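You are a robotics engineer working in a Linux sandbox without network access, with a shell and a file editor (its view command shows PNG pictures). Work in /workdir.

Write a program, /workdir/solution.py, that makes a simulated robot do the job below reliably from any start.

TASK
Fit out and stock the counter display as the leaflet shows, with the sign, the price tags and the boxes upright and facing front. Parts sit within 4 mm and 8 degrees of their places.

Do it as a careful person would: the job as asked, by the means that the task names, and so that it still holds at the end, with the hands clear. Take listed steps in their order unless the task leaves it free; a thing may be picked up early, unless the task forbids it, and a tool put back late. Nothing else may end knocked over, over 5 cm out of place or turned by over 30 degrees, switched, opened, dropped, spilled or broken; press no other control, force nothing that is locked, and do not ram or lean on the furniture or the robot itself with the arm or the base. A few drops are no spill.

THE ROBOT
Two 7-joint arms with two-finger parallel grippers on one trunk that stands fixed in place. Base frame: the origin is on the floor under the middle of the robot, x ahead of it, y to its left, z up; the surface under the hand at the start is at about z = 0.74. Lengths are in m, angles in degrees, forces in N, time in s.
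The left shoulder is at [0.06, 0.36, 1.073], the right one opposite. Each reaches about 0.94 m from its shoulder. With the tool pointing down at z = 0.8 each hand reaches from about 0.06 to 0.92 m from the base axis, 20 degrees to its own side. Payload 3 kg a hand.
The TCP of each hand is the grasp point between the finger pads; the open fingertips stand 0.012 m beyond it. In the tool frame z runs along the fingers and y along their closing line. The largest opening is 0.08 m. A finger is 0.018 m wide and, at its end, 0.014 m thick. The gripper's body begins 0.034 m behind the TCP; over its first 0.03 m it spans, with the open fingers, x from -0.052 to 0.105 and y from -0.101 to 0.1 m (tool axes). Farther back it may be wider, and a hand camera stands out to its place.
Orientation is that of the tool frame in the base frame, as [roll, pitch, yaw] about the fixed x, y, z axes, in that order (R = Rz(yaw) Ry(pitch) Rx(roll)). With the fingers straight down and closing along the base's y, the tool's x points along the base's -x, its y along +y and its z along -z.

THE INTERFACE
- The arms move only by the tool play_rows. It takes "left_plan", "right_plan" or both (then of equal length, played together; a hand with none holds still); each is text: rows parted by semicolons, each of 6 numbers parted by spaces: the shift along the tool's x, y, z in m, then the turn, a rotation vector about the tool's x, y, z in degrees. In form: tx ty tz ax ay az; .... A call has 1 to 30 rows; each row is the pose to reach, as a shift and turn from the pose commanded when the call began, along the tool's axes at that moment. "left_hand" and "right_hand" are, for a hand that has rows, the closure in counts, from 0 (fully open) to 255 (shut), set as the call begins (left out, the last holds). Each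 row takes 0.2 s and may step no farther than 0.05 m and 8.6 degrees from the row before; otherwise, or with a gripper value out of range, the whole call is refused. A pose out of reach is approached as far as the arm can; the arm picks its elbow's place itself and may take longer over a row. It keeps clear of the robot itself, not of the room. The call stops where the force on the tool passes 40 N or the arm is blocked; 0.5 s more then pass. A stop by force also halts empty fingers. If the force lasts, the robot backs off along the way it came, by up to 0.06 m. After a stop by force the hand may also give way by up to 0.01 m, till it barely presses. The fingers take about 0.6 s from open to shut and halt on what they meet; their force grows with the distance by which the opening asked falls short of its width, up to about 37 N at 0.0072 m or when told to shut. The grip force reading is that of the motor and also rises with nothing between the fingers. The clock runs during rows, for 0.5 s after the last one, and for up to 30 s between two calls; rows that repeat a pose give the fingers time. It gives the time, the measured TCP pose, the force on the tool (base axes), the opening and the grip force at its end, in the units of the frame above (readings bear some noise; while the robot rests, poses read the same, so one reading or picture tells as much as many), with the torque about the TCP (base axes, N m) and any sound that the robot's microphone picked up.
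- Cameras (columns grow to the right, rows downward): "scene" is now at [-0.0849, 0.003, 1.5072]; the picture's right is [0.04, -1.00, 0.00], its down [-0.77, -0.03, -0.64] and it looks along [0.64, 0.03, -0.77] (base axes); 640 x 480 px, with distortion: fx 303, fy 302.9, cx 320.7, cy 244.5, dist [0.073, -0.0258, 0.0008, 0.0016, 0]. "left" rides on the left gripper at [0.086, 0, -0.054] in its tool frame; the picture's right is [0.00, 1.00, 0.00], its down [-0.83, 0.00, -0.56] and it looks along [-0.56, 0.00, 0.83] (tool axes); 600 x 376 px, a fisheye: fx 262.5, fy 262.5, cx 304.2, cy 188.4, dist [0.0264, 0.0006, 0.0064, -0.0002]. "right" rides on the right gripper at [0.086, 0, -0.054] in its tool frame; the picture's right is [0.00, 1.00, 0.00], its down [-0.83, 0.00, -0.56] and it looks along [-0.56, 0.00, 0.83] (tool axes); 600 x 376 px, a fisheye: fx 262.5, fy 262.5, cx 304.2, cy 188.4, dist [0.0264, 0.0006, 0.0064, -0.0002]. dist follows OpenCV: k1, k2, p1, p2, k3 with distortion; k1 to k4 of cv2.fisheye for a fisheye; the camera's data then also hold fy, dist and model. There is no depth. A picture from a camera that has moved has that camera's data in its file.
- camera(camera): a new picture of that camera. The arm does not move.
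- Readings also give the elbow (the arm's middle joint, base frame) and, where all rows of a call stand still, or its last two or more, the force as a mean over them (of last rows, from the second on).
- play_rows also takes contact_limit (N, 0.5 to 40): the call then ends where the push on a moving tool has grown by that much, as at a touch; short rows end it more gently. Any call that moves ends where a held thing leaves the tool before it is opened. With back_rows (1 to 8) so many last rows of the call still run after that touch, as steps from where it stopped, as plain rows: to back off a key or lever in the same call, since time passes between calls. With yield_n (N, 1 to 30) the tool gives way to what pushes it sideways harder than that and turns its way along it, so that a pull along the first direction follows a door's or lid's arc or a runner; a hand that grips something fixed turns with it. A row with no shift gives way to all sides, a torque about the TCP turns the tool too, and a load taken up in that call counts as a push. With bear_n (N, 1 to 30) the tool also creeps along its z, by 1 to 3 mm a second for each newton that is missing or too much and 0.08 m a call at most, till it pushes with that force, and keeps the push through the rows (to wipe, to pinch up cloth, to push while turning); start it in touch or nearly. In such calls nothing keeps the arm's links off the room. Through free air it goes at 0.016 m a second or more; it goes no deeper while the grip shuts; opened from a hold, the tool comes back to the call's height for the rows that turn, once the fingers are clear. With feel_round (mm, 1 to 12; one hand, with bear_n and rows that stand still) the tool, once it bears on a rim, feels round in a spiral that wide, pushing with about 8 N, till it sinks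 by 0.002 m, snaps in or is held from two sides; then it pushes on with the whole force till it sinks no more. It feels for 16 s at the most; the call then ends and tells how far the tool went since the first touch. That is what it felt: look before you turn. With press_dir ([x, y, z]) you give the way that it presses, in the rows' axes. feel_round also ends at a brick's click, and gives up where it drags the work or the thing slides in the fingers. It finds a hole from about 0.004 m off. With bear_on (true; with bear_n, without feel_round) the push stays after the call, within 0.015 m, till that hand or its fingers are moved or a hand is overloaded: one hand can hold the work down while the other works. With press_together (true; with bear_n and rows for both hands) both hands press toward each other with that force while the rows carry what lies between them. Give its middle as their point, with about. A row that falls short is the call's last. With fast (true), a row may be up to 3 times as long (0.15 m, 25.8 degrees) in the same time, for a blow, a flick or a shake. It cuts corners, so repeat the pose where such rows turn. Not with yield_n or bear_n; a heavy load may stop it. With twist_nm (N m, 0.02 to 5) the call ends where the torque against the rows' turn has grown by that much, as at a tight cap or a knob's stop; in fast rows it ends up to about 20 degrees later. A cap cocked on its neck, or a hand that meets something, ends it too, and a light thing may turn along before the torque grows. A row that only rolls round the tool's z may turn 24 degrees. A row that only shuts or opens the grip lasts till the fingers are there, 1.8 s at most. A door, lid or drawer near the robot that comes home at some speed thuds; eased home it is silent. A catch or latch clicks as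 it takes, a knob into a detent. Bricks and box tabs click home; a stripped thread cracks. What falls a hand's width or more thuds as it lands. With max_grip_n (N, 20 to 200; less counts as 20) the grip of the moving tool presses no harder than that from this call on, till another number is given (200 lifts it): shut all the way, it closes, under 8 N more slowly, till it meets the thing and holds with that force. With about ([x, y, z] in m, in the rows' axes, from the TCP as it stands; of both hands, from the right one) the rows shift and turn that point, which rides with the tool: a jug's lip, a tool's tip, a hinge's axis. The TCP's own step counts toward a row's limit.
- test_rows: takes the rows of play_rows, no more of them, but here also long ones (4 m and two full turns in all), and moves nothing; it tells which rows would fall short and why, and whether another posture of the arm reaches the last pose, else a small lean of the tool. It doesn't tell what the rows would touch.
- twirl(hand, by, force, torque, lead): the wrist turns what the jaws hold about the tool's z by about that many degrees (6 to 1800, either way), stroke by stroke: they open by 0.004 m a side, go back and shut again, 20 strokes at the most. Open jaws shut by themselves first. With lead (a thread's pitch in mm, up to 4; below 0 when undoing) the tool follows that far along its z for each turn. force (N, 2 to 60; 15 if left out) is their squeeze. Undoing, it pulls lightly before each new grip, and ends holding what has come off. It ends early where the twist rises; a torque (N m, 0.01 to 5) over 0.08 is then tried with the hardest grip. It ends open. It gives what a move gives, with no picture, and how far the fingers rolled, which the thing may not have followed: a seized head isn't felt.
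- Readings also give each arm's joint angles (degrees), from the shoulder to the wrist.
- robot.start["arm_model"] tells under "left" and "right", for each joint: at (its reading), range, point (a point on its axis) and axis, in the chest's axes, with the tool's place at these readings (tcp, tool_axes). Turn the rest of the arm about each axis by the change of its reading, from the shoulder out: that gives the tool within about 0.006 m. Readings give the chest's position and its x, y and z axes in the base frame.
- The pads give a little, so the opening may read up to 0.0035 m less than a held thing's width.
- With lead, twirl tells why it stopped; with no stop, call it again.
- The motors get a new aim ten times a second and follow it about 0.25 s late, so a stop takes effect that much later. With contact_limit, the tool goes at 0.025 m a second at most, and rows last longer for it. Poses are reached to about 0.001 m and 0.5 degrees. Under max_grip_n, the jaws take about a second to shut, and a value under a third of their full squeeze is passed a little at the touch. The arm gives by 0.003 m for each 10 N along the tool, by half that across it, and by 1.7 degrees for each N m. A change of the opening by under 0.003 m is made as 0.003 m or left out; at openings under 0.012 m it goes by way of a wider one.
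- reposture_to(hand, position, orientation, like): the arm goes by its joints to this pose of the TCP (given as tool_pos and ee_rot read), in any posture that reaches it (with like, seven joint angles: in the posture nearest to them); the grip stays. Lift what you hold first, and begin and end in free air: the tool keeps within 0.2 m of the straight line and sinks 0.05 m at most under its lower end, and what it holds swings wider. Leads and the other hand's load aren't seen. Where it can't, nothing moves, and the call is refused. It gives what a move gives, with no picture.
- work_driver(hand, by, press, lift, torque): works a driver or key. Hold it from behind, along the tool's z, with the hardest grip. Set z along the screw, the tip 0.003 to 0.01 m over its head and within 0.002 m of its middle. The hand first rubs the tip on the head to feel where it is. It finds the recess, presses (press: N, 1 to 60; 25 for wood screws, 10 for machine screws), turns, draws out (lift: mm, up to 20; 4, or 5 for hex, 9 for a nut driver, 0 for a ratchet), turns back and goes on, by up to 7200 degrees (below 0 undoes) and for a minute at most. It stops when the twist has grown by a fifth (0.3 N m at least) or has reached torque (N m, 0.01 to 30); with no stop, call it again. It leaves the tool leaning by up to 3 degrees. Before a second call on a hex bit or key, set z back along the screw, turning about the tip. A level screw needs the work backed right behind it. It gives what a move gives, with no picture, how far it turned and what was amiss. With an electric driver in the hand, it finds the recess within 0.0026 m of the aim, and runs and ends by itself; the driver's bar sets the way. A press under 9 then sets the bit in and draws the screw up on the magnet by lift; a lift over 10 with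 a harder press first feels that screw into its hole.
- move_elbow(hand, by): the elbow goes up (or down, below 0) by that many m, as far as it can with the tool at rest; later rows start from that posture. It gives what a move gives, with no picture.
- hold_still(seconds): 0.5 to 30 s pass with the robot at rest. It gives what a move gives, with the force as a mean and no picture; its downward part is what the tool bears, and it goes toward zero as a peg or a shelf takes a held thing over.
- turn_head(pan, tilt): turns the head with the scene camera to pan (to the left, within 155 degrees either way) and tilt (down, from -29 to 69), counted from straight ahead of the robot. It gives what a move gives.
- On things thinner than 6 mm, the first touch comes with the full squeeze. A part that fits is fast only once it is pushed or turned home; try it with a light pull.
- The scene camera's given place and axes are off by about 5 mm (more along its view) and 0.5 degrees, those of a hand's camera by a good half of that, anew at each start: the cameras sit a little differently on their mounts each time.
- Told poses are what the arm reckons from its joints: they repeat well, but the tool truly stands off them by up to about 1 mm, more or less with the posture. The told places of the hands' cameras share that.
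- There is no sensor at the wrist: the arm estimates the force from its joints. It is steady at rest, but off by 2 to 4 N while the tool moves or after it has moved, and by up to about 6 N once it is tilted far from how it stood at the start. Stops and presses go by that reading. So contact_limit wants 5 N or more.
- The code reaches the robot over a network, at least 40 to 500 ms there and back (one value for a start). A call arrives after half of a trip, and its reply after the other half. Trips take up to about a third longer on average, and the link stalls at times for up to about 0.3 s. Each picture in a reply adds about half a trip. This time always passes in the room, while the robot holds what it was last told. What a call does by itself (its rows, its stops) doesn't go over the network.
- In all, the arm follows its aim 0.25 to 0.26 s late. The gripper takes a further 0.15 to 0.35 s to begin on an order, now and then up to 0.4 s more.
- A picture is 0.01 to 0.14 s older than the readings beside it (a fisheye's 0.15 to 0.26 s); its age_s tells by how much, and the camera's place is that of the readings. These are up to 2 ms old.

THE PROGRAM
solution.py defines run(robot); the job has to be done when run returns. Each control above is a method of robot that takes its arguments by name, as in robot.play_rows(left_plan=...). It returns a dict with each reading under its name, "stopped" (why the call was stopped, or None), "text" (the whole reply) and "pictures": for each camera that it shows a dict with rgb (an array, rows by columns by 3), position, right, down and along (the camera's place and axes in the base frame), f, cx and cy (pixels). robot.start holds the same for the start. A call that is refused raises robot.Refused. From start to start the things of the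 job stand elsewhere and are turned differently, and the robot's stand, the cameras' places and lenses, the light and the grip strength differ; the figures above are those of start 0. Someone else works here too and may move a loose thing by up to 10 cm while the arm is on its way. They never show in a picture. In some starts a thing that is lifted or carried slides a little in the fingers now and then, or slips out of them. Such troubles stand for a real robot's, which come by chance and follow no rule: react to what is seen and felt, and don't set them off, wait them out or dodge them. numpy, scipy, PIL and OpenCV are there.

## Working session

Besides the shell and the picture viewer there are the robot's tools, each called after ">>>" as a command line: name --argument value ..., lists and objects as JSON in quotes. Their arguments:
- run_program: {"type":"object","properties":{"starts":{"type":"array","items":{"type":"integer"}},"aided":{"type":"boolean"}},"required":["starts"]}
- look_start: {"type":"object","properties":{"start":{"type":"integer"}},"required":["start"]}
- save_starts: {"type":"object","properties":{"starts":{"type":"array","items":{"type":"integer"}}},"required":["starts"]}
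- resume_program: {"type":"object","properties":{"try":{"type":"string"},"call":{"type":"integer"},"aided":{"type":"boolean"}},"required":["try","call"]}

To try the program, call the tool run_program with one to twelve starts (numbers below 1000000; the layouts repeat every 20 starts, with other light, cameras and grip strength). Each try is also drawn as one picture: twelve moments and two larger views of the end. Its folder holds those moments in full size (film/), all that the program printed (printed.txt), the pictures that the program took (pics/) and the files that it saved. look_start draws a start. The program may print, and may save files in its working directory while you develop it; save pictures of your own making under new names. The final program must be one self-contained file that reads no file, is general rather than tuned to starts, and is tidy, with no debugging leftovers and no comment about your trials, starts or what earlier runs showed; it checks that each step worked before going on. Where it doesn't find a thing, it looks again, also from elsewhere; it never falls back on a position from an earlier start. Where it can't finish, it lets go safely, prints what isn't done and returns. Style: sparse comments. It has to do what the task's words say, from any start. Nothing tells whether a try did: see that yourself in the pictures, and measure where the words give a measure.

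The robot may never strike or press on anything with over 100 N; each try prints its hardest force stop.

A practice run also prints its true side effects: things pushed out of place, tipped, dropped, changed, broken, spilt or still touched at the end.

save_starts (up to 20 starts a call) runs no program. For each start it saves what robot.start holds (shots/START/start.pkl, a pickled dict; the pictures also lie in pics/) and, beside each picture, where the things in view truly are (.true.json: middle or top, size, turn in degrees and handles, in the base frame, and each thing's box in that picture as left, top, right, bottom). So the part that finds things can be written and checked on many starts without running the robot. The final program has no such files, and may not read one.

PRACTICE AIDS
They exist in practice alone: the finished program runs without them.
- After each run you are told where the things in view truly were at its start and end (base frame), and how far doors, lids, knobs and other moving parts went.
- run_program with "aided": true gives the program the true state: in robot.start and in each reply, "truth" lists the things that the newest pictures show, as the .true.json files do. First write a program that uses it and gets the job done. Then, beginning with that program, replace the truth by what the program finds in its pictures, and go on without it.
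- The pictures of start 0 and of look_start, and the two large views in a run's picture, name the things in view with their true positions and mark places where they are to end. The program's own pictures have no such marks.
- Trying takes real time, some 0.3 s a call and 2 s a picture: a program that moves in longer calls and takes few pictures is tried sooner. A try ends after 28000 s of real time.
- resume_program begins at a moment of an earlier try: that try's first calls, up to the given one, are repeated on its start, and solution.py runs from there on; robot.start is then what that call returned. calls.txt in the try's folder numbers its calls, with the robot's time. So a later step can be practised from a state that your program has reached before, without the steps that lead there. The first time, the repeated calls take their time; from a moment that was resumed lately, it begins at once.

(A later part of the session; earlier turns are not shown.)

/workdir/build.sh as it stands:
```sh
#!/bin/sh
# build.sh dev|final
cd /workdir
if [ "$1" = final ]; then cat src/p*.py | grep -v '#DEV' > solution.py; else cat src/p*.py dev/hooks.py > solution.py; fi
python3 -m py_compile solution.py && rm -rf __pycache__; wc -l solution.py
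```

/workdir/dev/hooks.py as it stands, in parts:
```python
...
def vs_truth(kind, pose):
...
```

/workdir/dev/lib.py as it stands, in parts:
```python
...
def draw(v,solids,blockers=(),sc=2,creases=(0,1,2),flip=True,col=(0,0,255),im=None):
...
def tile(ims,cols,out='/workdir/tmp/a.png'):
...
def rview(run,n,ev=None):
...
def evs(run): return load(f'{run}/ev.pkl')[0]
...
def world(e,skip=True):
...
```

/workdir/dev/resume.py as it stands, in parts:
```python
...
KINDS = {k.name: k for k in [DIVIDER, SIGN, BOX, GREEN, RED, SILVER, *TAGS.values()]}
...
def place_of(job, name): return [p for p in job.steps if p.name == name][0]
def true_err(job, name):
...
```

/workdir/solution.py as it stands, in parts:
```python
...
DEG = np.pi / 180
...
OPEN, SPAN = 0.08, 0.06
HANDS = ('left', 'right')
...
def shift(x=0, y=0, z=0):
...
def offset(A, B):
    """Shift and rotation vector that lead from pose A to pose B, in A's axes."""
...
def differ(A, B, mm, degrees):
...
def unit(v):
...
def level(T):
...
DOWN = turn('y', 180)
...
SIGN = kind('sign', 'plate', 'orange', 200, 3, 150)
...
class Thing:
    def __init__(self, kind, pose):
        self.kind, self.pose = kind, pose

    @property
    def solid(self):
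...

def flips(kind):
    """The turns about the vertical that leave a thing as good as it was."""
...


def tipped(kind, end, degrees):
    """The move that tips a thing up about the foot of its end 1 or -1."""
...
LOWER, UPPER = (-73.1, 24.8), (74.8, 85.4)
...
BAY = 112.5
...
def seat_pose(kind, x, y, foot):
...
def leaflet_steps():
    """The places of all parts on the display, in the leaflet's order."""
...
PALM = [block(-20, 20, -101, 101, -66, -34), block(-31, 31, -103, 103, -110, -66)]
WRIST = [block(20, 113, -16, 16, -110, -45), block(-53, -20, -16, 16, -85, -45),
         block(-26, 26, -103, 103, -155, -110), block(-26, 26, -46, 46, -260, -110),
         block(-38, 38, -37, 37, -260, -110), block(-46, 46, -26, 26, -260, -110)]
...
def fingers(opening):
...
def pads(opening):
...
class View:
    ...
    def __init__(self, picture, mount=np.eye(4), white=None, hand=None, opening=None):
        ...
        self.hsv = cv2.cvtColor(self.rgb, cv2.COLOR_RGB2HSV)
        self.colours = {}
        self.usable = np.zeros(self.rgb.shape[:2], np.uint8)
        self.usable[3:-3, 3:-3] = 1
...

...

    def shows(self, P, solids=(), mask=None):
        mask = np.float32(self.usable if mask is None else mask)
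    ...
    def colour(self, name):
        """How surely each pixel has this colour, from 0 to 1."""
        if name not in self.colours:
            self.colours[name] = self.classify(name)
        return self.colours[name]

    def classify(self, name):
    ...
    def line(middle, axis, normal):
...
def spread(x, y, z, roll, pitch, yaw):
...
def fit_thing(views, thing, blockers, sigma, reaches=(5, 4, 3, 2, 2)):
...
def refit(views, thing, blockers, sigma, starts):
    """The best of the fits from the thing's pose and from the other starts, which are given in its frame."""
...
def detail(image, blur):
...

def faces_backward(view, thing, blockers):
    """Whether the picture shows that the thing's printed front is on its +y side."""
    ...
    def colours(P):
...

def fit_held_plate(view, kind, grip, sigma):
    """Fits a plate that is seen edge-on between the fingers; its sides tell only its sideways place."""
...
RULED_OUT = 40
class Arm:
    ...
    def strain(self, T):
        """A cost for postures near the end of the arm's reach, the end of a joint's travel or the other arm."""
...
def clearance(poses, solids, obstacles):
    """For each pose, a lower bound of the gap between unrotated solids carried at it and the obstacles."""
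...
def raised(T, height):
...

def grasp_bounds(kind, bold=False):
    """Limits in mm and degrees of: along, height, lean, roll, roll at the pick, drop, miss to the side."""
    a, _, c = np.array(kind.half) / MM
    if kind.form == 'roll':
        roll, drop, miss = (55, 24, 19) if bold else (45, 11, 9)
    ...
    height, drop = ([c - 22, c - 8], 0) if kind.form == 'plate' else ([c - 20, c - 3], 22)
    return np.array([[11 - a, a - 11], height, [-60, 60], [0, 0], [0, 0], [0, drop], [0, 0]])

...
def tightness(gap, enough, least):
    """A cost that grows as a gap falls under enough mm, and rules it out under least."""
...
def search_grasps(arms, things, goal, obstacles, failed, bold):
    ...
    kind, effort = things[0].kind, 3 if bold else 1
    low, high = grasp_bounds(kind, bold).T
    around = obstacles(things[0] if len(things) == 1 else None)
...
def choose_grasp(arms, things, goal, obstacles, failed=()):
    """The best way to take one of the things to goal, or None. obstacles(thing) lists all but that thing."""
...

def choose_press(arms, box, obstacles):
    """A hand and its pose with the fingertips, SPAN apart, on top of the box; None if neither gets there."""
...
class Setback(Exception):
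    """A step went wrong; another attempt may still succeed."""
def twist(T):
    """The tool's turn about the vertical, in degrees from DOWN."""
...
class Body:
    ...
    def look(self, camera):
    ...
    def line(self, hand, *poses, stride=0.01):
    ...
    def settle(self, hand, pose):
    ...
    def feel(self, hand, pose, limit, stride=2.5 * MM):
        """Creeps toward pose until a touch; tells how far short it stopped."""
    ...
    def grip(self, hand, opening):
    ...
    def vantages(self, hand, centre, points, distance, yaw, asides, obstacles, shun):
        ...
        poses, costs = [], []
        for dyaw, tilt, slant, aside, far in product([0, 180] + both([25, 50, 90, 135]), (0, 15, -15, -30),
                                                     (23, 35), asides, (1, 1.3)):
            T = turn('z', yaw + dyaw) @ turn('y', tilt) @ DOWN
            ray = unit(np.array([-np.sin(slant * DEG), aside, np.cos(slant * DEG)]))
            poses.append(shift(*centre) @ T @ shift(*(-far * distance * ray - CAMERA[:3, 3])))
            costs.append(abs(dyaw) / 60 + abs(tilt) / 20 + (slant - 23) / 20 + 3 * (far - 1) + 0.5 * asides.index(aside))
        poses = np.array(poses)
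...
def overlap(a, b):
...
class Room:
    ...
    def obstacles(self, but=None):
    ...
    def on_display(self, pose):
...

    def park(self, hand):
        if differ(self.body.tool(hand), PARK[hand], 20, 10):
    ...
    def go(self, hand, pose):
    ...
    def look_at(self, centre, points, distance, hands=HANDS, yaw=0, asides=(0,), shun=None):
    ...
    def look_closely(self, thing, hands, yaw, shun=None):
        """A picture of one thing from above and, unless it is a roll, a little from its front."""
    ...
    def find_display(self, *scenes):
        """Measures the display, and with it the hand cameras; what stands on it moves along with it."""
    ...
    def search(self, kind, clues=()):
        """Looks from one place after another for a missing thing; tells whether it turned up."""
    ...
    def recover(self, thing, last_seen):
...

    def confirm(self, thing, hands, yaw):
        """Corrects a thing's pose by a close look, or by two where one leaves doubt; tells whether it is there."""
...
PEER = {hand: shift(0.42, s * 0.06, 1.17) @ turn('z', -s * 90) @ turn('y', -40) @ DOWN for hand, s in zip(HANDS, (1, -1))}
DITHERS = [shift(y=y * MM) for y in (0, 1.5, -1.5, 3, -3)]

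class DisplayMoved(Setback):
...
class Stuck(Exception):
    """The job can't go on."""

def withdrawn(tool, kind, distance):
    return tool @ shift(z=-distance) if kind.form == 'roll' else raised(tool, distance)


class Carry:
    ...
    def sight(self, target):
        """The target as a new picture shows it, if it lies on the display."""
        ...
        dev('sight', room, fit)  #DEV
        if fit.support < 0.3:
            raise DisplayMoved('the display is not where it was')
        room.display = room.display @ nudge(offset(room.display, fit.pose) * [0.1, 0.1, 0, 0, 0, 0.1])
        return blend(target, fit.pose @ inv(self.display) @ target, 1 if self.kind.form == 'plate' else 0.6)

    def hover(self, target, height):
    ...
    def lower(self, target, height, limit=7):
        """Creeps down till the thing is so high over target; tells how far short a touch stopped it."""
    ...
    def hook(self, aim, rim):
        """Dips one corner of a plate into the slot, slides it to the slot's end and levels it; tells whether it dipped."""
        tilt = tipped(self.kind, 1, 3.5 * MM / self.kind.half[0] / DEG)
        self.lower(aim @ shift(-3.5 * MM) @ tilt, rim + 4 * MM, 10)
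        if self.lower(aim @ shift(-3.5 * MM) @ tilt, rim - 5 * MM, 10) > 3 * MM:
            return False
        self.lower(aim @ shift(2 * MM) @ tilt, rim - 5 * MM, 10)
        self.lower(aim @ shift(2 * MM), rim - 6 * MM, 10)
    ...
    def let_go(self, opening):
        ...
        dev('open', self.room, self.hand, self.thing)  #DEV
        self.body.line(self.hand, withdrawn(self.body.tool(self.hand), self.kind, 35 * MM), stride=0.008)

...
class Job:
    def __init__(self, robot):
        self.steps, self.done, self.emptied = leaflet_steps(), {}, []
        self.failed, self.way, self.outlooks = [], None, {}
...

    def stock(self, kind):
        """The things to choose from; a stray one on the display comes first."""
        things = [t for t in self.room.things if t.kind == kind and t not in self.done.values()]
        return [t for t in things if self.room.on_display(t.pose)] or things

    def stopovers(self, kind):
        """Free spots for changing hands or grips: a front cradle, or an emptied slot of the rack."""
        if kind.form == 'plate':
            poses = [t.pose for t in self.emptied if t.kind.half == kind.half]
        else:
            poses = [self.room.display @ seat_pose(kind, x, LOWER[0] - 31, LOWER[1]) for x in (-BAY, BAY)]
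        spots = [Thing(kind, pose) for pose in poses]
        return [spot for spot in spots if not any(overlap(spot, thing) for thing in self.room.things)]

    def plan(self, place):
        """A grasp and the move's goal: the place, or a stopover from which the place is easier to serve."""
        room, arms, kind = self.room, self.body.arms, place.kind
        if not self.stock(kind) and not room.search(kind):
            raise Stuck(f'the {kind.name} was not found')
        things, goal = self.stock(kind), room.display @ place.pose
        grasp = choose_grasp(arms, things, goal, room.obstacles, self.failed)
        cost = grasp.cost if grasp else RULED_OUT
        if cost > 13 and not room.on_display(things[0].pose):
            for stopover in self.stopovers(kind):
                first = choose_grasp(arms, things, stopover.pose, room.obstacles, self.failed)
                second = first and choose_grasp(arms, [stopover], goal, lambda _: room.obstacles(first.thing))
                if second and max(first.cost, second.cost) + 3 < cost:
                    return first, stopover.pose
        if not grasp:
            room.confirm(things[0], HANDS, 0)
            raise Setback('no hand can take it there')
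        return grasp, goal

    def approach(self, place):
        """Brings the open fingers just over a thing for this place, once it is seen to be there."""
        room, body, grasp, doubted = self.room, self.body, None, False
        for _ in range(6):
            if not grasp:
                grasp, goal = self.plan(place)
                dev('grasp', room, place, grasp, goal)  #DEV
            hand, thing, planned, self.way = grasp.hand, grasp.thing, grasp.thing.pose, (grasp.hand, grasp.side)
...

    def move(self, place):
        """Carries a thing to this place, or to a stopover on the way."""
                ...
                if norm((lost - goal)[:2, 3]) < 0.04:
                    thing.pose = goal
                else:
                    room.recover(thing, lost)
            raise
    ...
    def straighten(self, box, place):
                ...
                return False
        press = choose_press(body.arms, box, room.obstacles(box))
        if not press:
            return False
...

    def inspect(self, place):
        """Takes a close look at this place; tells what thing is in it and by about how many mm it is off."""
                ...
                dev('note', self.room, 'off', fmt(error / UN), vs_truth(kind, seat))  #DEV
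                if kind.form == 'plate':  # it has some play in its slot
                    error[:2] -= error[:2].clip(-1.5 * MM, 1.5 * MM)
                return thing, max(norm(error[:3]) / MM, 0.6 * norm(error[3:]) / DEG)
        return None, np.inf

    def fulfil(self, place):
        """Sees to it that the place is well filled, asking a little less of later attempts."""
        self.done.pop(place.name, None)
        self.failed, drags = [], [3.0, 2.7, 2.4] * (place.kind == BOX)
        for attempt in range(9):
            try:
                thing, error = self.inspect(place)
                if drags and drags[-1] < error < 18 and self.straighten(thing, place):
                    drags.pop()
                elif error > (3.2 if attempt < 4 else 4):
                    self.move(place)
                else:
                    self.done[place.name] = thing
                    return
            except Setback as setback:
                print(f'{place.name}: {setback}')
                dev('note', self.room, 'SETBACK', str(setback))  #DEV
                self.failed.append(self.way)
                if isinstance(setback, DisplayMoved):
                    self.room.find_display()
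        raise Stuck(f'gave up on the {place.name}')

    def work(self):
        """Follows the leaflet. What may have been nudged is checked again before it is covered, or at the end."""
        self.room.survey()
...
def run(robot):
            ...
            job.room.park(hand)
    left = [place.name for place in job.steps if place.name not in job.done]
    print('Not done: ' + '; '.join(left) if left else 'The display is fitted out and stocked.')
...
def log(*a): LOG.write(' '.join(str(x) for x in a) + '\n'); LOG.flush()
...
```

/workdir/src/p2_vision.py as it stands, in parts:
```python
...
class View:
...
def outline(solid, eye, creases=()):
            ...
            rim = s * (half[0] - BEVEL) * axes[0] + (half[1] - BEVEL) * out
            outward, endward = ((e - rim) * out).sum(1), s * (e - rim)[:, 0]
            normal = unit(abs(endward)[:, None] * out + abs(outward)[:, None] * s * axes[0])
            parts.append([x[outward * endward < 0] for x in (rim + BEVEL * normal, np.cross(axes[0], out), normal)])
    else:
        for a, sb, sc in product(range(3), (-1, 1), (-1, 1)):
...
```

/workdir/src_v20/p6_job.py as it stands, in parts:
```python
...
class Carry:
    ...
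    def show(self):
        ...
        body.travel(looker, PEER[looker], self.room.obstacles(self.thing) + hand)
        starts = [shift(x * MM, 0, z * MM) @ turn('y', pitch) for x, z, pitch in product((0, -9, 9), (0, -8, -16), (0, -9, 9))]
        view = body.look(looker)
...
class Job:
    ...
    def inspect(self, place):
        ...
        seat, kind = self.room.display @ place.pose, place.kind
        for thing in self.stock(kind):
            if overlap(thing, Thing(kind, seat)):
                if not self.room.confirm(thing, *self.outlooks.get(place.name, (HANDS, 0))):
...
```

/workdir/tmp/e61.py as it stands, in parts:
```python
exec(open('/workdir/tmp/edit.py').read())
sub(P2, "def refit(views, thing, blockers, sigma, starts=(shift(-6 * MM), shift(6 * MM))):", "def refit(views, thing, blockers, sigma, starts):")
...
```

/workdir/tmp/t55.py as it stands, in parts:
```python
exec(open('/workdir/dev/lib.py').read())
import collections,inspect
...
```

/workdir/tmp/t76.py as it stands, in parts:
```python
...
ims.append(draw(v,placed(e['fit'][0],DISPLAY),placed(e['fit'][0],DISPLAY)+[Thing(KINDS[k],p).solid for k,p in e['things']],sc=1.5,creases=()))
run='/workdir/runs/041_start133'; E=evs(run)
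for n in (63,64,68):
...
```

```bash
cd /workdir; grep -n -E "SETBACK|CARRY|^top box|^box|again|pre|post" runs/041_start133/log.txt | sed -n '8,44p' | cut -c1-150; cat > tmp/t56.py <<'E'
exec(open('/workdir/dev/lib.py').read())
run='runs/041_start133'; E=evs(run)
ims=[]
pres=[e for e in E if e['what'] in('pre','again','post') and e['kind']=='box']
for e in [pres[0]]+pres[-8:-3]:
    v=rview(run,e['pic'],e); im=draw(v,[],sc=1); cv2.putText(im,'p%d'%e['pic'],(5,20),0,0.6,(255,255,255),2); ims.append(im)
tile(ims,3)
print([t for t in E[-1]['truth'] if 'box' in t['name']])
E
python3 tmp/t56.py
```

```text
26:   #74 reposture_to right [-45.9, -34.8, 0.6, 140.0, 0.1, 74.6, -45.6]
28:   #77 reposture_to left [23.8, -8.5, 0.8, 154.8, 0.2, 34.0, -66.1]
30:  pre p19 #79 sup1.00 [1.6 -0.7 -0.0 -0.0 0.1 0.4] e1.00 true[-0.9 -0.1 0.0] y0 t0
39:  post p24 #107 sup1.00 [-0.1 0.6 -0.1 -0.0 0.0 0.5] e1.00 true[-1.5 -0.9 0.4] y-1 t0
42:  pre p25 #109 sup1.00 [0.2 -0.8 -0.1 0.0 0.1 -0.3] e1.00 true[-0.2 -1.3 0.2] y-0 t0
55:  post p30 #143 sup1.00 [1.4 0.2 0.0 -0.0 0.0 -0.1] e1.00 true[-0.2 -1.0 1.1] y0 t0
58:  pre p31 #145 sup1.00 [0.9 -1.7 -0.1 0.0 0.1 -0.8] e1.00 true[-0.3 -1.0 0.1] y0 t0
67:  post p36 #175 sup0.93 [-0.3 -0.5 -0.1 -0.0 0.1 0.0] e0.87 true[-0.1 -0.4 0.2] y-0 t0
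70:   #179 reposture_to right [55.4, 15.7, 1.5, 125.5, -0.5, 39.1, -33.2]
72:  pre p37 #181 sup0.97 [-1.3 -1.2 -0.1 -0.0 -0.1 0.2] e0.95 true[1.2 -0.6 0.1] y-1 t0
81:  post p42 #211 sup0.85 [-1.8 -0.2 -0.0 -0.0 -0.0 0.4] e0.73 true[2.6 -0.6 0.1] y-0 t0
84:   #213 reposture_to right [-45.9, -34.8, 0.5, 140.0, 0.5, 74.7, -45.6]
86:   #217 reposture_to left [34.8, -0.4, 32.4, 149.0, 0.2, 31.4, -22.7]
88:  pre p43 #219 sup1.00 [0.4 -0.0 -0.1 0.0 0.1 -0.4] e1.00 true[-0.1 -0.8 0.1] y-0 t0
98:  post p48 #248 sup0.88 [-0.0 -0.1 -0.0 0.0 0.0 0.0] e0.69 true[1.0 -0.8 -0.7] y-0 t0
101:   #252 reposture_to right [61.6, 25.5, -1.2, 109.5, 1.0, 45.1, -5.0]
103:  pre p49 #254 sup1.00 [-0.8 -0.1 -0.0 -0.0 -0.1 0.3] e1.00 true[1.0 -0.5 0.0] y-0 t0
120:  post p55 #295 sup0.92 [-1.1 -0.9 -0.1 -0.0 -0.1 0.3] e0.86 true[2.3 -0.2 -0.6] y-0 t0
122:box, back: l c3.2 s-39 cam-1 ln-0 rl0 rel[-0 -0] t=604
123:   #297 reposture_to right [-46.3, -34.3, 0.9, 139.9, 0.8, 74.4, -45.9]
125:  pre p56 #300 sup0.96 [0.5 0.3 -0.1 0.0 -0.1 -0.0] e0.86 true[-1.0 -0.5 -0.2] y0 t0
131:  note p59 #315 CARRY stopped in row 5 (left hand): the held thing left the tool; the commanded pose is now the measured one
136:  note p62 #325 SETBACK stopped in row 5 (left hand): the held thing left the tool; the commanded pose is now the measured one
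137:box, back: l c4.6 s-38 cam-1 ln0 rl0 rel[-0 -0] t=667
138:  pre p63 #327 sup0.31 [0.2 -2.4 -0.0 0.0 0.0 -2.8] e0.27 true[-11.5 -5.1 9.8] y2 t44
139:  again p64 #329 sup0.46 [-12.9 2.8 -0.9 -0.0 -0.4 0.3] e0.18 true[1.3 -9.7 10.6] y-1 t44
143:box, back: l c4.6 s-38 cam-1 ln0 rl0 rel[-0 -0] t=691
144:  pre p68 #337 sup0.43 [-1.0 1.7 -0.1 -0.0 0.1 0.9] e0.36 true[0.6 -9.1 9.8] y-1 t44
145:  again p69 #339 sup0.46 [0.1 -6.2 0.3 -0.0 -0.0 -0.0] e0.43 true[-0.4 -1.2 9.4] y-0 t44
149:box, back: l c4.6 s-38 cam-1 ln0 rl0 rel[-0 -0] t=715
150:  pre p73 #347 sup0.48 [1.1 1.8 -0.1 0.0 -0.0 0.9] e0.49 true[0.6 -9.1 9.8] y-1 t44
151:  again p74 #349 sup0.48 [2.2 -6.3 0.4 0.0 0.0 0.0] e0.48 true[-0.3 -1.0 9.3] y-0 t44
155:box, back: l c4.6 s-38 cam-1 ln0 rl0 rel[-0 -0] t=739
156:  pre p78 #357 sup0.46 [1.3 1.7 -0.1 0.0 0.0 0.9] e0.42 true[0.5 -9.1 9.8] y-1 t44
157:  again p79 #359 sup0.49 [2.3 -6.4 0.4 -0.0 -0.0 -0.0] e0.50 true[-0.3 -1.1 9.3] y-0 t44
161:box, back: l c4.6 s-38 cam-1 ln0 rl0 rel[-0 -0] t=764
162:  pre p83 #367 sup0.45 [1.3 1.7 -0.1 -0.0 0.1 0.9] e0.36 true[0.8 -8.8 9.8] y-1 t44
[{'name': 'mini cling film box', 'centre': [0.7, 0.156, 0.892], 'size': [0.2, 0.045, 0.045], 'yaw': -86.0, 'tilt': 0, 'foot_top_z': [0.87, 0.915]}, {'name': 'mini cling film box', 'centre': [0.699, 0.155, 0.847], 'size': [0.2, 0.045, 0.045], 'yaw': -87.0, 'tilt': 0, 'foot_top_z': [0.825, 0.87]}, {'name': 'mini cling film box', 'centre': [0.636, 0.152, 0.847], 'size': [0.2, 0.045, 0.045], 'yaw': -87.0, 'tilt': 0, 'foot_top_z': [0.825, 0.87]}, {'name': 'mini cling film box', 'centre': [0.589, 0.585, 0.776], 'size': [0.2, 0.045, 0.045], 'yaw': -1.0, 'tilt': 44, 'foot_top_z': [0.744, 0.808]}]
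```

View /workdir/tmp/a.png

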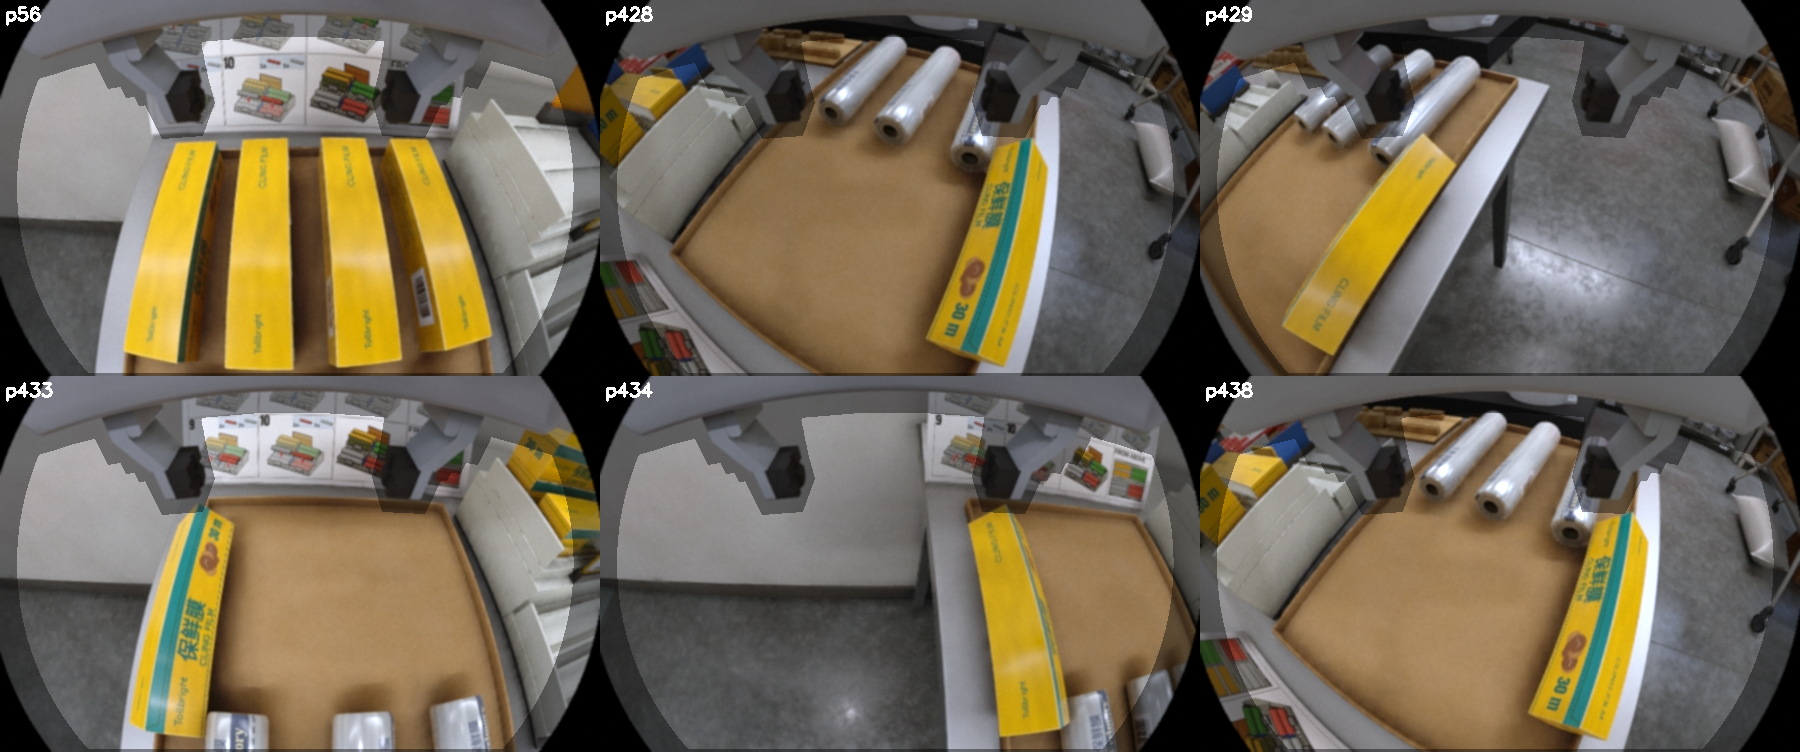

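```bash
cd /workdir; cat tmp/edit.py; cat > tmp/e1.py <<'E'
exec(open('/workdir/tmp/edit.py').read())
sub(P2,"""            outward, endward = ((e - rim) * out).sum(1), s * (e - rim)[:, 0]
""","""            outward, endward = ((e - rim) * out).sum(1), s * (e - rim)[:, 0]
            if 0 <= endward[0] < 0.3 * norm(e[1:]):  # an end face seen at a graze is too dim to count
                endward[:] = -1e-6
""")
sub(P6,"""product((0, -9, 9), (0, -8, -16), (0, -9, 9))""","""product((0, -9, 9), (0, -9, -18, -27), (0, -9, 9))""")
E
python3 tmp/e1.py; cat > tmp/t57.py <<'E'
exec(open('/workdir/dev/lib.py').read())
def stripe_ratio(view,pose,blockers,hs=(0.55,0.85)):
    a,b,c=np.array(BOX.half)/MM
    eye=apply(inv(pose),view.eye); along=np.linspace(-0.7,0.7,30)*a
    band=apply(pose,grid(along,[-b],np.linspace(*hs,6)*c))
    graze=(-eye[1]-b*MM)/norm(eye)
    if graze<0.1: return None
    vis=view.shows(band,blockers)
    if vis.mean()<0.3: return None
    r,g,bl=[view.sample(view.rgb[...,k],view.project(band[vis]))+0.03 for k in range(3)]
    return graze,vis.mean(),np.median(g/r),np.median(bl/r)
TURNS=[turn('x',90*k)@turn('z',f) for k in(0,1,-1,2) for f in(0,180)]
rows=[]
for run in sorted(glob.glob('runs/041_*')+glob.glob('runs/037_*')+glob.glob('runs/029_*')):
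    if run.endswith('133'): continue
    for e in evs(run):
        if e['what'] in('pre','post','again') and e['kind']=='box' and e['fit'][1]>0.6:
            v=rview(run,e['pic'],e); T=e['fit'][0]; W=world(e)
            for k,Q in enumerate(TURNS):
                s=stripe_ratio(v,T@Q,W)
                rows.append((k,e['what']=='pre',*(s or (0,0,0,0)),run[-3:],e['pic']))
pickle.dump(rows,open('tmp/stripe.pkl','wb'))
A=np.array([r[:6] for r in rows])
for pre in(1,0):
  for k in range(8):
    B=A[(A[:,0]==k)&(A[:,1]==pre)]; n=len(B)
    for lo,hi in((0.1,0.18),(0.18,0.25),(0.25,1.1)):
        C=B[(B[:,2]>lo)&(B[:,2]<=hi)]
        if len(C): print('pre' if pre else 'post',k,n,lo,len(C),'g/r',np.percentile(C[:,4],[0,2,10,50,90,98,100]),'vis',np.percentile(C[:,3],[0,10,50]))
E
python3 tmp/t57.py
```

```text
def sub(f, a, b):
    s = open(f).read()
    assert s.count(a) == 1, (f, a, s.count(a))
    open(f, 'w').write(s.replace(a, b))
def between(f, a, b, new):
    s = open(f).read()
    i = s.index(a); j = s.index(b, i) if b else len(s)
    open(f, 'w').write(s[:i] + new + s[j:])
P1,P2,P3,P4,P5,P6=['/workdir/src/'+n for n in 'p1_model.py p2_vision.py p3_plan.py p4_body.py p5_room.py p6_job.py'.split()]
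pre 0 133 0.1 8 g/r [0.9  0.91 0.93 0.97 1.11 1.13 1.13] vis [1. 1. 1.]
pre 0 133 0.25 72 g/r [1.02 1.11 1.19 1.39 1.7  1.88 1.94] vis [1. 1. 1.]
pre 1 133 0.25 53 g/r [0.66 0.67 0.69 0.73 0.75 0.76 0.77] vis [1. 1. 1.]
pre 3 133 0.25 133 g/r [0.78 0.79 0.8  0.82 0.84 0.86 0.87] vis [1. 1. 1.]
pre 4 133 0.25 133 g/r [0.79 0.79 0.8  0.82 0.84 0.86 0.87] vis [1. 1. 1.]
pre 6 133 0.25 53 g/r [0.59 0.59 0.63 0.68 0.73 0.75 0.75] vis [1. 1. 1.]
pre 7 133 0.1 8 g/r [0.7  0.7  0.7  0.73 0.74 0.74 0.74] vis [1. 1. 1.]
pre 7 133 0.25 72 g/r [0.57 0.58 0.6  0.66 0.73 0.74 0.75] vis [1. 1. 1.]
post 0 232 0.25 221 g/r [1.09 1.14 1.2  1.38 1.57 1.98 2.  ] vis [1. 1. 1.]
post 1 232 0.1 2 g/r [0.77 0.77 0.78 0.81 0.84 0.84 0.85] vis [1. 1. 1.]
post 1 232 0.25 8 g/r [0.6  0.6  0.6  0.65 0.72 0.74 0.75] vis [1. 1. 1.]
post 3 232 0.25 232 g/r [0.79 0.8  0.8  0.82 0.85 0.87 0.9 ] vis [1. 1. 1.]
post 4 232 0.25 232 g/r [0.77 0.78 0.79 0.81 0.83 0.85 0.91] vis [1. 1. 1.]
post 6 232 0.1 2 g/r [0.84 0.84 0.85 0.88 0.91 0.91 0.91] vis [1. 1. 1.]
post 6 232 0.25 6 g/r [0.65 0.66 0.69 0.77 0.84 0.85 0.85] vis [0.33 0.6  1.  ]
post 7 232 0.25 221 g/r [0.6  0.62 0.73 0.8  0.84 0.86 0.86] vis [0.43 1.   1.  ]
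```

```bash
cd /workdir; cat > tmp/e2.py <<'E'
exec(open('/workdir/tmp/edit.py').read())
# ---- model
sub(P1,"""        self.kind, self.pose = kind, pose
""","""        self.kind, self.pose = kind, pose
        self.overturned = 0  # the turn about x from this pose to a box's true one, if its top is not up
""")
sub(P1,"""def flips(kind):""","""def tilt(pose):
    \"\"\"By how many degrees a pose is rolled about its x.\"\"\"
    return np.arctan2(pose[2, 1], pose[2, 2]) / DEG


def flips(kind):""")
# ---- vision
between(P2,"def faces_backward","def fit_held_plate",'''def faces_backward(view, plate, blockers):
    """Whether the picture shows that the plate's printed front is on its +y side."""
    a, b, c = np.array(plate.kind.half) / MM
    eye = apply(inv(plate.pose), view.eye)
    face = apply(plate.pose, grid(np.linspace(-0.7, 0.7, 40) * a, [np.sign(eye[1]) * b], np.linspace(-0.2, 0.65, 20) * c))
    if abs(eye[1]) - b * MM < 0.15 * norm(eye) or view.shows(face, blockers).mean() < 0.9:
        return False
    red, green, blue = (layer.reshape(40, -1) for layer in view.colours_at(face))
    printed = abs(detail(np.log(red + green + (3 if plate.kind == SIGN else 1) * blue), 0.8)).mean()
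    return printed > 0.022 if eye[1] > 0 else printed < 0.013


STRIPE = np.array(list(product(np.linspace(-0.7, 0.7, 30), [-1], np.linspace(0.55, 0.85, 6)))) * BOX.half


def stripe_seen(view, pose, blockers):
    """Whether a box at this pose shows the teal stripe along the top of its front: 1, -1, or 0 if out of sight."""
    eye, band = apply(inv(pose), view.eye), apply(pose, STRIPE)
    if -eye[1] - BOX.half[1] < 0.25 * norm(eye) or view.shows(band, blockers).mean() < 0.9:
        return 0
    red, green, _ = view.colours_at(band)
    return np.sign(np.median(green / red) - 0.96)


''')
sub(P2,"""    def shows(self, P, solids=(), mask=None):""","""    def colours_at(self, P):
        return [self.sample(self.rgb[..., c], self.project(P)) + 0.03 for c in range(3)]

    def shows(self, P, solids=(), mask=None):""")
sub(P2,"""        self.colours = {}
""","""        self.masks = {}
""")
sub(P2,"""        if name not in self.colours:
            self.colours[name] = self.classify(name)
        return self.colours[name]""","""        if name not in self.masks:
            self.masks[name] = self.classify(name)
        return self.masks[name]""")
# ---- plan
sub(P3,"""def grasp_bounds(kind, bold=False):
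    \"\"\"Limits in mm and degrees of: along, height, lean, roll, roll at the pick, drop, miss to the side.\"\"\"
    a, _, c = np.array(kind.half) / MM
""","""def grasp_bounds(thing, bold):
    \"\"\"Limits in mm and degrees of: along, height, lean, roll, roll at the pick, drop, miss to the side.\"\"\"
    kind = thing.kind
    a, _, c = np.array(kind.half) / MM
""")
sub(P3,"""    return np.array([[11 - a, a - 11], height, [-60, 60], [0, 0], [0, 0], [0, drop], [0, 0]])""",
"""    skew = 12 * (kind == BOX and abs(tilt(thing.pose)) > 25)  # the closing jaws square it up
    return np.array([[11 - a, a - 11], height, [-60, 60], [0, 0], [-skew, skew], [0, drop], [0, 0]])""")
sub(P3,"grasp_bounds(kind, bold).T","grasp_bounds(things[0], bold).T")
between(P3,"def choose_press",None,'''def choose_touch(arms, spots, opening, obstacles):
    """A hand and its pose with the fingertips at one of the spots, which are (cost, frame); None if neither gets there."""
    choices = list(product(spots, range(-24, 25, 8), (90, -90)))
    tools = np.array([T @ turn('x', roll) @ shift(z=12 * MM) @ turn('z', side) @ DOWN for (_, T), roll, side in choices])
    cost = np.array([cost + 0.1 * abs(roll) for (cost, _), roll, _ in choices])
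    cost += tightness(clearance(tools, PALM + WRIST, obstacles), 14, 4)
    cost += tightness(clearance(tools, fingers(opening), obstacles), 4, 1)
    costs = {hand: cost + arm.strain(tools) for hand, arm in arms.items()}
    hand = min(costs, key=lambda hand: costs[hand].min())
    return (hand, tools[costs[hand].argmin()]) if costs[hand].min() < RULED_OUT else None
''')
# ---- body: a local name must not hide tilt()
sub(P4,"for dyaw, tilt, slant, aside, far in","for dyaw, lean, slant, aside, far in")
sub(P4,"turn('y', tilt) @ DOWN","turn('y', lean) @ DOWN")
sub(P4,"abs(tilt) / 20","abs(lean) / 20")
sub(P6,"""        tilt = tipped(self.kind, 1, 3.5 * MM / self.kind.half[0] / DEG)
        self.lower(aim @ shift(-3.5 * MM) @ tilt, rim + 4 * MM, 10)
        if self.lower(aim @ shift(-3.5 * MM) @ tilt, rim - 5 * MM, 10) > 3 * MM:
            return False
        self.lower(aim @ shift(2 * MM) @ tilt, rim - 5 * MM, 10)""","""        dip = tipped(self.kind, 1, 3.5 * MM / self.kind.half[0] / DEG)
        self.lower(aim @ shift(-3.5 * MM) @ dip, rim + 4 * MM, 10)
        if self.lower(aim @ shift(-3.5 * MM) @ dip, rim - 5 * MM, 10) > 3 * MM:
            return False
        self.lower(aim @ shift(2 * MM) @ dip, rim - 5 * MM, 10)""")
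# ---- room
between(P5,"    def confirm(",None,'''    def orient(self, box, views, yaw):
        """Finds out by its stripe which way a box lies, looking from other sides if need be."""
        ways, blockers = list(product((0, 90, -90, 180), (0, 180))), self.blockers(box)
        poses = [box.pose @ turn('z', flip) @ turn('x', roll) for roll, flip in ways]
        while True:
            scores = [sum(stripe_seen(view, pose, blockers) for view in views) for pose in poses]
            best = np.argmax(scores)
            if scores[best] > 0 or len(views) > 3:
                break
            views.append(self.look_at(box.pose[:3, 3], apply(poses[best], STRIPE), 0.23, HANDS, yaw, (0.5, -0.5), views[-1].eye))
        dev('note', self, 'ORIENT', str(ways[best]), str(scores)) if best or len(views) > 2 else 0  #DEV
        box.overturned, flip = ways[best]
        box.pose = box.pose @ turn('z', flip)

    def remeasure(self, thing, views):
        """Fits a thing that may have been pushed aside, or may rest on something with one end or one edge."""
        kind, blockers = thing.kind, self.blockers(thing)
        flat = Thing(kind, raised(level(thing.pose), kind.half[2] - abs(thing.pose[2, :3]) @ kind.half))
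        skews = [shift(x * MM) for x in (-6, 6)] + [shift(y=y * MM) @ turn('z', a) for y in (-8, 8) for a in (-4, 0, 4)]
        fit = refit(views, thing if thing.toppled else flat, blockers, spread(6, 6, 0.5, 0, 0.3, 4), skews)
        if fit.support >= 0.8:
            return fit
        tips = [tipped(kind, end, degrees) for end in (-1, 1) for degrees in (4, 8, 13, 19)]
        if kind == BOX:
            tips += [shift(x * MM, y * MM, 7 * MM) @ turn('x', roll)
                     for x, y, roll in product((-8, 0, 8), (-7, 0, 7), (-27, -12, 12, 27, 45))]
        raked = refit(views, flat, blockers, spread(6, 6, 3, 6 if kind == BOX else 2 * (kind.form == 'plate'), 3, 4), tips)
        return raked if raked.support > fit.support + 0.12 and raked.pose[2, 3] > flat.pose[2, 3] - 1.5 * MM else fit

    def confirm(self, thing, hands, yaw):
        """Corrects a thing's pose by a close look, or by two where one leaves doubt; tells whether it is there."""
        views, blockers = [self.look_closely(thing, hands, yaw)], self.blockers(thing)
        least = 0.42 if thing.kind.form == 'roll' else 0.55
        fit = fit_thing(views, thing, blockers, spread(4, 4, 0.5, 0, 0.5, 3))
        dev('measure', self, views[0], thing, fit)  #DEV
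        if fit.support < least + 0.15 or fit.ends < 0.5 or differ(thing.pose, fit.pose, 2.8, 3):
            views.append(self.look_closely(thing, HANDS, yaw, views[0].eye))
            fit = self.remeasure(thing, views)
            dev('again', self, views[1], thing, fit)  #DEV
        singly = (fit_thing([view], Thing(thing.kind, fit.pose), blockers, spread(1, 1, 0.3, 0, 0, 0), (3, 2, 2)) for view in views)
        if not any(f.support > least and f.ends > 0.45 for f in chain([fit], singly)):
            self.recover(thing, thing.pose)
            return False
        thing.pose = fit.pose
        if thing.kind == BOX:
            self.orient(thing, views, yaw)
        elif 180 not in flips(thing.kind) and any(faces_backward(view, thing, blockers) for view in views):
            dev('note', self, 'BACKWARD')  #DEV
            thing.pose = thing.pose @ turn('x' if thing.toppled else 'z', 180)
        return True
''')
sub(P5,"""    def park(self, hand):""","""    def unmoved(self, view, held):
        \"\"\"Whether the picture shows one of the things on the display, the held one aside, just where it was.\"\"\"
        riders = [t for t in self.things if t is not held and self.on_display(t.pose)]
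        fits = [fit_thing([view], t, self.obstacles(t), spread(1, 1, 0.3, 0, 0, 0.3), (3, 2, 2)) for t in riders]
        return any(fit.support > 0.6 and fit.count > 25 for fit in fits)

    def park(self, hand):""")
# ---- job
sub(P6,"""def withdrawn(tool, kind, distance):
    return tool @ shift(z=-distance) if kind.form == 'roll' else raised(tool, distance)
""","""def withdrawn(tool, distance):
    \"\"\"The tool moved up along its finger pads.\"\"\"
    return shift(*distance * unit(np.array([0, 0, 1]) - tool[2, 1] * tool[:3, 1])) @ tool
""")
sub(P6,"withdrawn(self.body.tool(self.hand), self.kind, 35 * MM)","withdrawn(self.body.tool(self.hand), 35 * MM)")
sub(P6,"""        if fit.support < 0.3:
            raise DisplayMoved('the display is not where it was')
""","""        if fit.support < 0.3:
            if room.unmoved(view, self.thing):
                return target
            raise DisplayMoved('the display is not where it was')
""")
between(P6,"    def stock(self, kind):","    def move(self, place):",'''    def stock(self, kind):
        """The things to choose from; one that lies askew, or astray on the display, comes first."""
        things = [t for t in self.room.things if t.kind == kind and t not in self.done.values()]
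        return [t for t in things if self.room.on_display(t.pose) or t.overturned or t.pose[2, 2] < 0.98][:1] or things

    def stopovers(self, thing):
        """Free spots for changing hands or grips: a front cradle, an emptied slot, or a tray to stand a box on end."""
        kind, poses = thing.kind, []
        if thing.overturned:
            for spot, yaw, end in product([t for t in self.emptied if t.kind == BOX], range(0, 360, 90), (90, -90)):
                poses.append(raised(spot.pose, BOX.half[0] - BOX.half[2]) @ turn('z', yaw) @ turn('y', end))
        elif self.room.on_display(thing.pose):
            return []
        elif kind.form == 'plate':
            poses = [t.pose for t in self.emptied if t.kind.half == kind.half]
        else:
            poses = [self.room.display @ seat_pose(kind, x, LOWER[0] - 31, LOWER[1]) for x in (-BAY, BAY)]
        return [pose for pose in poses if not any(overlap(Thing(kind, pose), t) for t in self.room.things if t is not thing)]

    def plan(self, place):
        """A grasp and the move's goal: the place, or a stopover from which the place is easier to serve."""
        room, arms, kind = self.room, self.body.arms, place.kind
        if not self.stock(kind) and not room.search(kind):
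            raise Stuck(f'the {kind.name} was not found')
        things, goal = self.stock(kind), room.display @ place.pose
        grasp = None if things[0].overturned else choose_grasp(arms, things, goal, room.obstacles, self.failed)
        cost, via = grasp.cost if grasp else RULED_OUT, goal
        for pose in self.stopovers(things[0]):
            first = cost > 13 and choose_grasp(arms, things, pose, room.obstacles, self.failed)
            there = Thing(kind, pose @ turn('x', things[0].overturned))
            second = first and choose_grasp(arms, [there], goal, lambda _: room.obstacles(first.thing))
            if second and max(first.cost, second.cost) + 3 < cost:
                grasp, cost, via = first, max(first.cost, second.cost) + 3, pose
        if not grasp or (kind.form == 'roll' and cost > 13 and not differ(goal, things[0].pose, 8, 180) ):
            room.confirm(things[0], HANDS, 0)
            raise Setback('no hand can take it there')
        return grasp, via

    def approach(self, place):
        """Brings the open fingers just over a thing for this place, once it is seen to be there."""
        room, body, grasp, doubted = self.room, self.body, None, False
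        for _ in range(6):
            if not grasp:
                grasp, goal = self.plan(place)
                dev('grasp', room, place, grasp, goal)  #DEV
            hand, thing, self.way = grasp.hand, grasp.thing, (grasp.hand, grasp.side)
            planned, overturned, on_end = thing.pose, thing.overturned, abs(thing.pose[2, 0]) > 0.99
            there = on_end or room.confirm(thing, [hand], twist(planned @ grasp.pick))
            if not there or differ(planned, thing.pose, 6, 4) or thing.overturned != overturned:
                grasp, doubted = None, False
                continue
            above = withdrawn(thing.pose @ grasp.pick, thing.kind.half[2] - grasp.pick[2, 3] + 30 * MM)
            body.grip(hand, grasp.wide)
            room.go(hand, above)
            body.settle(hand, above)
            fit = fit_thing([body.look(hand)], thing, room.blockers(thing), spread(1.5, 2, 0.3, 0, 0, 1), (10, 7, 4, 3, 2))
            dev('near', room, None, thing, fit)  #DEV
            if thing.kind.form == 'roll' and fit.ends > 0.85:
                miss = offset(thing.pose, fit.pose)[0]
                thing.pose = thing.pose @ shift(miss - np.clip(miss, -1 * MM, 1 * MM))
            if doubted or (fit.support > 0.42 and fit.ends > 0.3 and not differ(thing.pose, fit.pose, 4, 3)):
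                return grasp, goal
            doubted = True
        raise Setback('it is not where it was seen')

''')
sub(P6,"""        thing.pose = goal
        carry.let_go(grasp.slack)
""","""        thing.pose, thing.overturned = goal @ turn('x', thing.overturned), 0
        carry.let_go(grasp.slack)
""")
sub(P6,"""        press = choose_press(body.arms, box, room.obstacles(box))
""","""        spots = [(0.03 * abs(x), level(box.pose) @ shift(x * MM, 0, BOX.half[2])) for x in range(-45, 46, 9)]
        press = choose_touch(body.arms, spots, SPAN, room.obstacles(box))
""")
sub(P6,"""    def inspect(self, place):""","""    def push_in(self, roll, place):
        \"\"\"Pushes a roll that lies too far out along its cradle; tells whether that could be tried.\"\"\"
        room, body = self.room, self.body
        outward = room.display @ place.pose @ turn('z', 180 * (place.pose[0, 3] < 0))
        excess = apply(inv(outward), roll.pose[:3, 3])[0]
        spot = outward @ shift(roll.kind.half[0] + 14 * MM, 0, 11.5 * MM)
        push = 'top' not in place.name and excess > 2 * MM and choose_touch(body.arms, [(0, spot)], 0, room.obstacles(roll))
        if not push:
            return False
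        hand, tool = push
        start = shift(*outward[:3, 0] * (excess + 5 * MM)) @ tool
        dev('note', room, 'PUSH', hand, excess / MM)  #DEV
        body.grip(hand, 0)
        room.go(hand, raised(start, 25 * MM))
        body.settle(hand, raised(start, 25 * MM))
        if body.feel(hand, start, 7) < 2 * MM:
            body.feel(hand, tool, 10, 1.5 * MM)
            body.line(hand, start)
            roll.pose = shift(*outward[:3, 0] * -excess) @ roll.pose
        body.line(hand, raised(start, 30 * MM))
        return True

    def inspect(self, place):""")
sub(P6,"""                if kind.form == 'plate':  # it has some play in its slot
                    error[:2] -= error[:2].clip(-1.5 * MM, 1.5 * MM)
                return thing, max(norm(error[:3]) / MM, 0.6 * norm(error[3:]) / DEG)""","""                play = PLAY[kind.form] * MM
                error[:3] -= error[:3].clip(-play, play)
                return thing, max(norm(error[:3]) / MM, 0.6 * norm(error[3:]) / DEG, abs(thing.overturned))""")
sub(P6,"""DITHERS = [""","""# By how many mm a thing that sits well in its slot or cradle may seem to be off.
PLAY = {'plate': np.array([1.5, 1.5, 0]), 'roll': np.array([0, 1.5, 0.5]), 'box': np.zeros(3)}
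DITHERS = [""")
between(P6,"    def fulfil(","    def work(",'''    def fulfil(self, place):
        """Sees to it that the place is well filled, asking a little less of later attempts."""
        self.done.pop(place.name, None)
        self.failed, touches = [], [3.0, 2.7, 2.4] * (place.kind.form != 'plate')
        touch_up = self.straighten if place.kind == BOX else self.push_in
        for tolerance in (3.2, 3.2, 3.2, 3.2, 4, 4, 4, 4, 4, 8):
            try:
                thing, error = self.inspect(place)
                if touches and touches[-1] < error < 18 and touch_up(thing, place):
                    touches.pop()
                elif error > tolerance:
                    self.move(place)
                else:
                    self.done[place.name], self.errors[place.name] = thing, error
                    return
            except Setback as setback:
                print(f'{place.name}: {setback}')
                dev('note', self.room, 'SETBACK', str(setback))  #DEV
                self.failed.append(self.way)
                if isinstance(setback, DisplayMoved):
                    self.room.find_display()
        raise Stuck(f'gave up on the {place.name}')

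''')
sub(P6,"self.steps, self.done, self.emptied = leaflet_steps(), {}, []","self.steps, self.done, self.errors, self.emptied = leaflet_steps(), {}, {}, []")
sub(P6,"if place.name not in job.done]","if place.name not in job.done or job.errors[place.name] > 4]")
sub(P6," 8, 180) ):"," 8, 180)):")
E
python3 tmp/e2.py && ./build.sh dev && python3 -c "import ast;ast.parse(open('solution.py').read())"; grep -n "choose_press\|faces_backward" src/*
```

```text
1920 solution.py
src/p2_vision.py:328:def faces_backward(view, plate, blockers):
src/p5_room.py:180:            upside_down = any(faces_backward(view, thing, self.blockers(thing)) for view in views)
src/p5_room.py:250:        elif 180 not in flips(thing.kind) and any(faces_backward(view, thing, blockers) for view in views):
```

>>> save_starts --starts '[133,137,140]'

```text
shots/133: start.pkl, pics/000_scene.true.json, pics/000_right.true.json, pics/000_left.true.json
shots/137: start.pkl, pics/000_scene.true.json, pics/000_right.true.json, pics/000_left.true.json
shots/140: start.pkl, pics/000_scene.true.json, pics/000_right.true.json, pics/000_left.true.json
```

```bash
cd /workdir; cat > tmp/e3.py <<'E'
exec(open('/workdir/tmp/edit.py').read())
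between(P6,"    def stock(self, kind):","    def stopovers(",'''    def spare(self, kind):
        return [t for t in self.room.things if t.kind == kind and t not in self.done.values()]

    def stock(self, kind):
        """The things to choose from; a stray one on the display comes first, then one that lies askew."""
        things = self.spare(kind)
        strays = [t for t in things if self.room.on_display(t.pose)]
        strays += [t for t in things if t.overturned or t.pose[2, 2] < np.cos(10 * DEG)]
        return strays[:1] or things

''')
sub(P6,"for thing in self.stock(kind):\n            if overlap","for thing in self.spare(kind):\n            if overlap")
sub(P6,"if not self.stock(kind) and not room.search","if not self.spare(kind) and not room.search")
E
python3 tmp/e3.py
cat > tmp/x4.py <<'E'
def turn_over(job, box, roll):
    room = job.room; spot = box.pose.copy(); room.orient = lambda *a: None
    box.overturned = roll; place = Place('spot', BOX, inv(room.display) @ spot)
    job.emptied.append(Thing(BOX, spot)); job.failed = []
    job.move(place); job.move(place)
    del room.orient
    log('TURNED', roll, vs_truth(BOX, spot)); room.confirm(box, HANDS, 0)
def test(job, s, spy):
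    body, room = job.body, job.room
    if s['place'].startswith('silver'):
        job.fulfil(place_of(job, 'silver roll, back')); log(true_err(job, 'silver roll, back')); return
    job.fulfil(place_of(job, 'box, back')); log(true_err(job, 'box, back'))
    for name, roll in (('box, front', 90), ('top box, back', -90), ('top box, front', 180)):
        turn_over(job, job.stock(BOX)[0], roll)
        job.fulfil(place_of(job, name)); log(true_err(job, name))
E
python3 dev/resume.py tmp/x4.py 041_start133:325 041_start137:590
cat > tmp/t58.py <<'E'
exec(open('/workdir/dev/lib.py').read())
for run in sorted(glob.glob('runs/041_*')):
  for e in evs(run):
    if e['what']=='sight' and e['fit'][1]<0.42:
        v=rview(run,e['pic'],e); ths=[Thing(KINDS[k],p) for k,p in e['things']]; W=placed(e['display'],DISPLAY)
        out=[]
        for sh in (0,0.008,0.03):
            fits=[fit_thing([v],Thing(t.kind,shift(sh*0.7,sh*0.7)@t.pose),W+[o.solid for o in ths if o is not t],spread(1,1,0.3,0,0,0.3),(3,2,2)) for t in ths if (abs(apply(inv(e['display']),t.pose[:3,3]))[:2]<BASE[0].half[:2]).all()]
            out.append(sorted([(round(float(f.support),2),int(f.count)) for f in fits if f.count>15])[::-1][:3])
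        print(run[-3:],e['pic'],'%.2f'%e['fit'][1],out)
E
python3 tmp/t58.py
```

```text
1925 solution.py
129 84 0.38 [[(1.0, 36), (0.97, 60), (0.8, 28)], [(0.47, 16), (0.4, 25)], [(0.33, 16)]]
130 149 0.35 [[(0.82, 23), (0.8, 70), (0.72, 31)], [(0.72, 31), (0.59, 30), (0.54, 156)], [(0.38, 30), (0.19, 23)]]
132 98 0.42 [[(0.98, 57), (0.97, 35), (0.97, 33)], [(0.67, 38)], [(0.22, 24)]]
140 78 0.33 [[(1.0, 51), (0.78, 39), (0.44, 22)], [(0.75, 39)], [(0.75, 42), (0.13, 32)]]
140 134 0.34 [[(1.0, 41), (0.99, 85), (0.93, 91)], [(0.72, 102), (0.49, 19), (0.43, 26)], [(0.51, 55), (0.36, 31), (0.31, 22)]]
140 140 0.08 [[(0.83, 78), (0.65, 193), (0.64, 21)], [(0.51, 61), (0.45, 122), (0.4, 22)], [(0.44, 29), (0.34, 38), (0.17, 17)]]
147 58 0.34 [[], [], []]
147 155 0.35 [[(0.96, 108), (0.96, 101), (0.95, 21)], [(0.61, 118), (0.53, 57), (0.44, 31)], [(0.38, 30), (0.28, 34), (0.23, 68)]]
```

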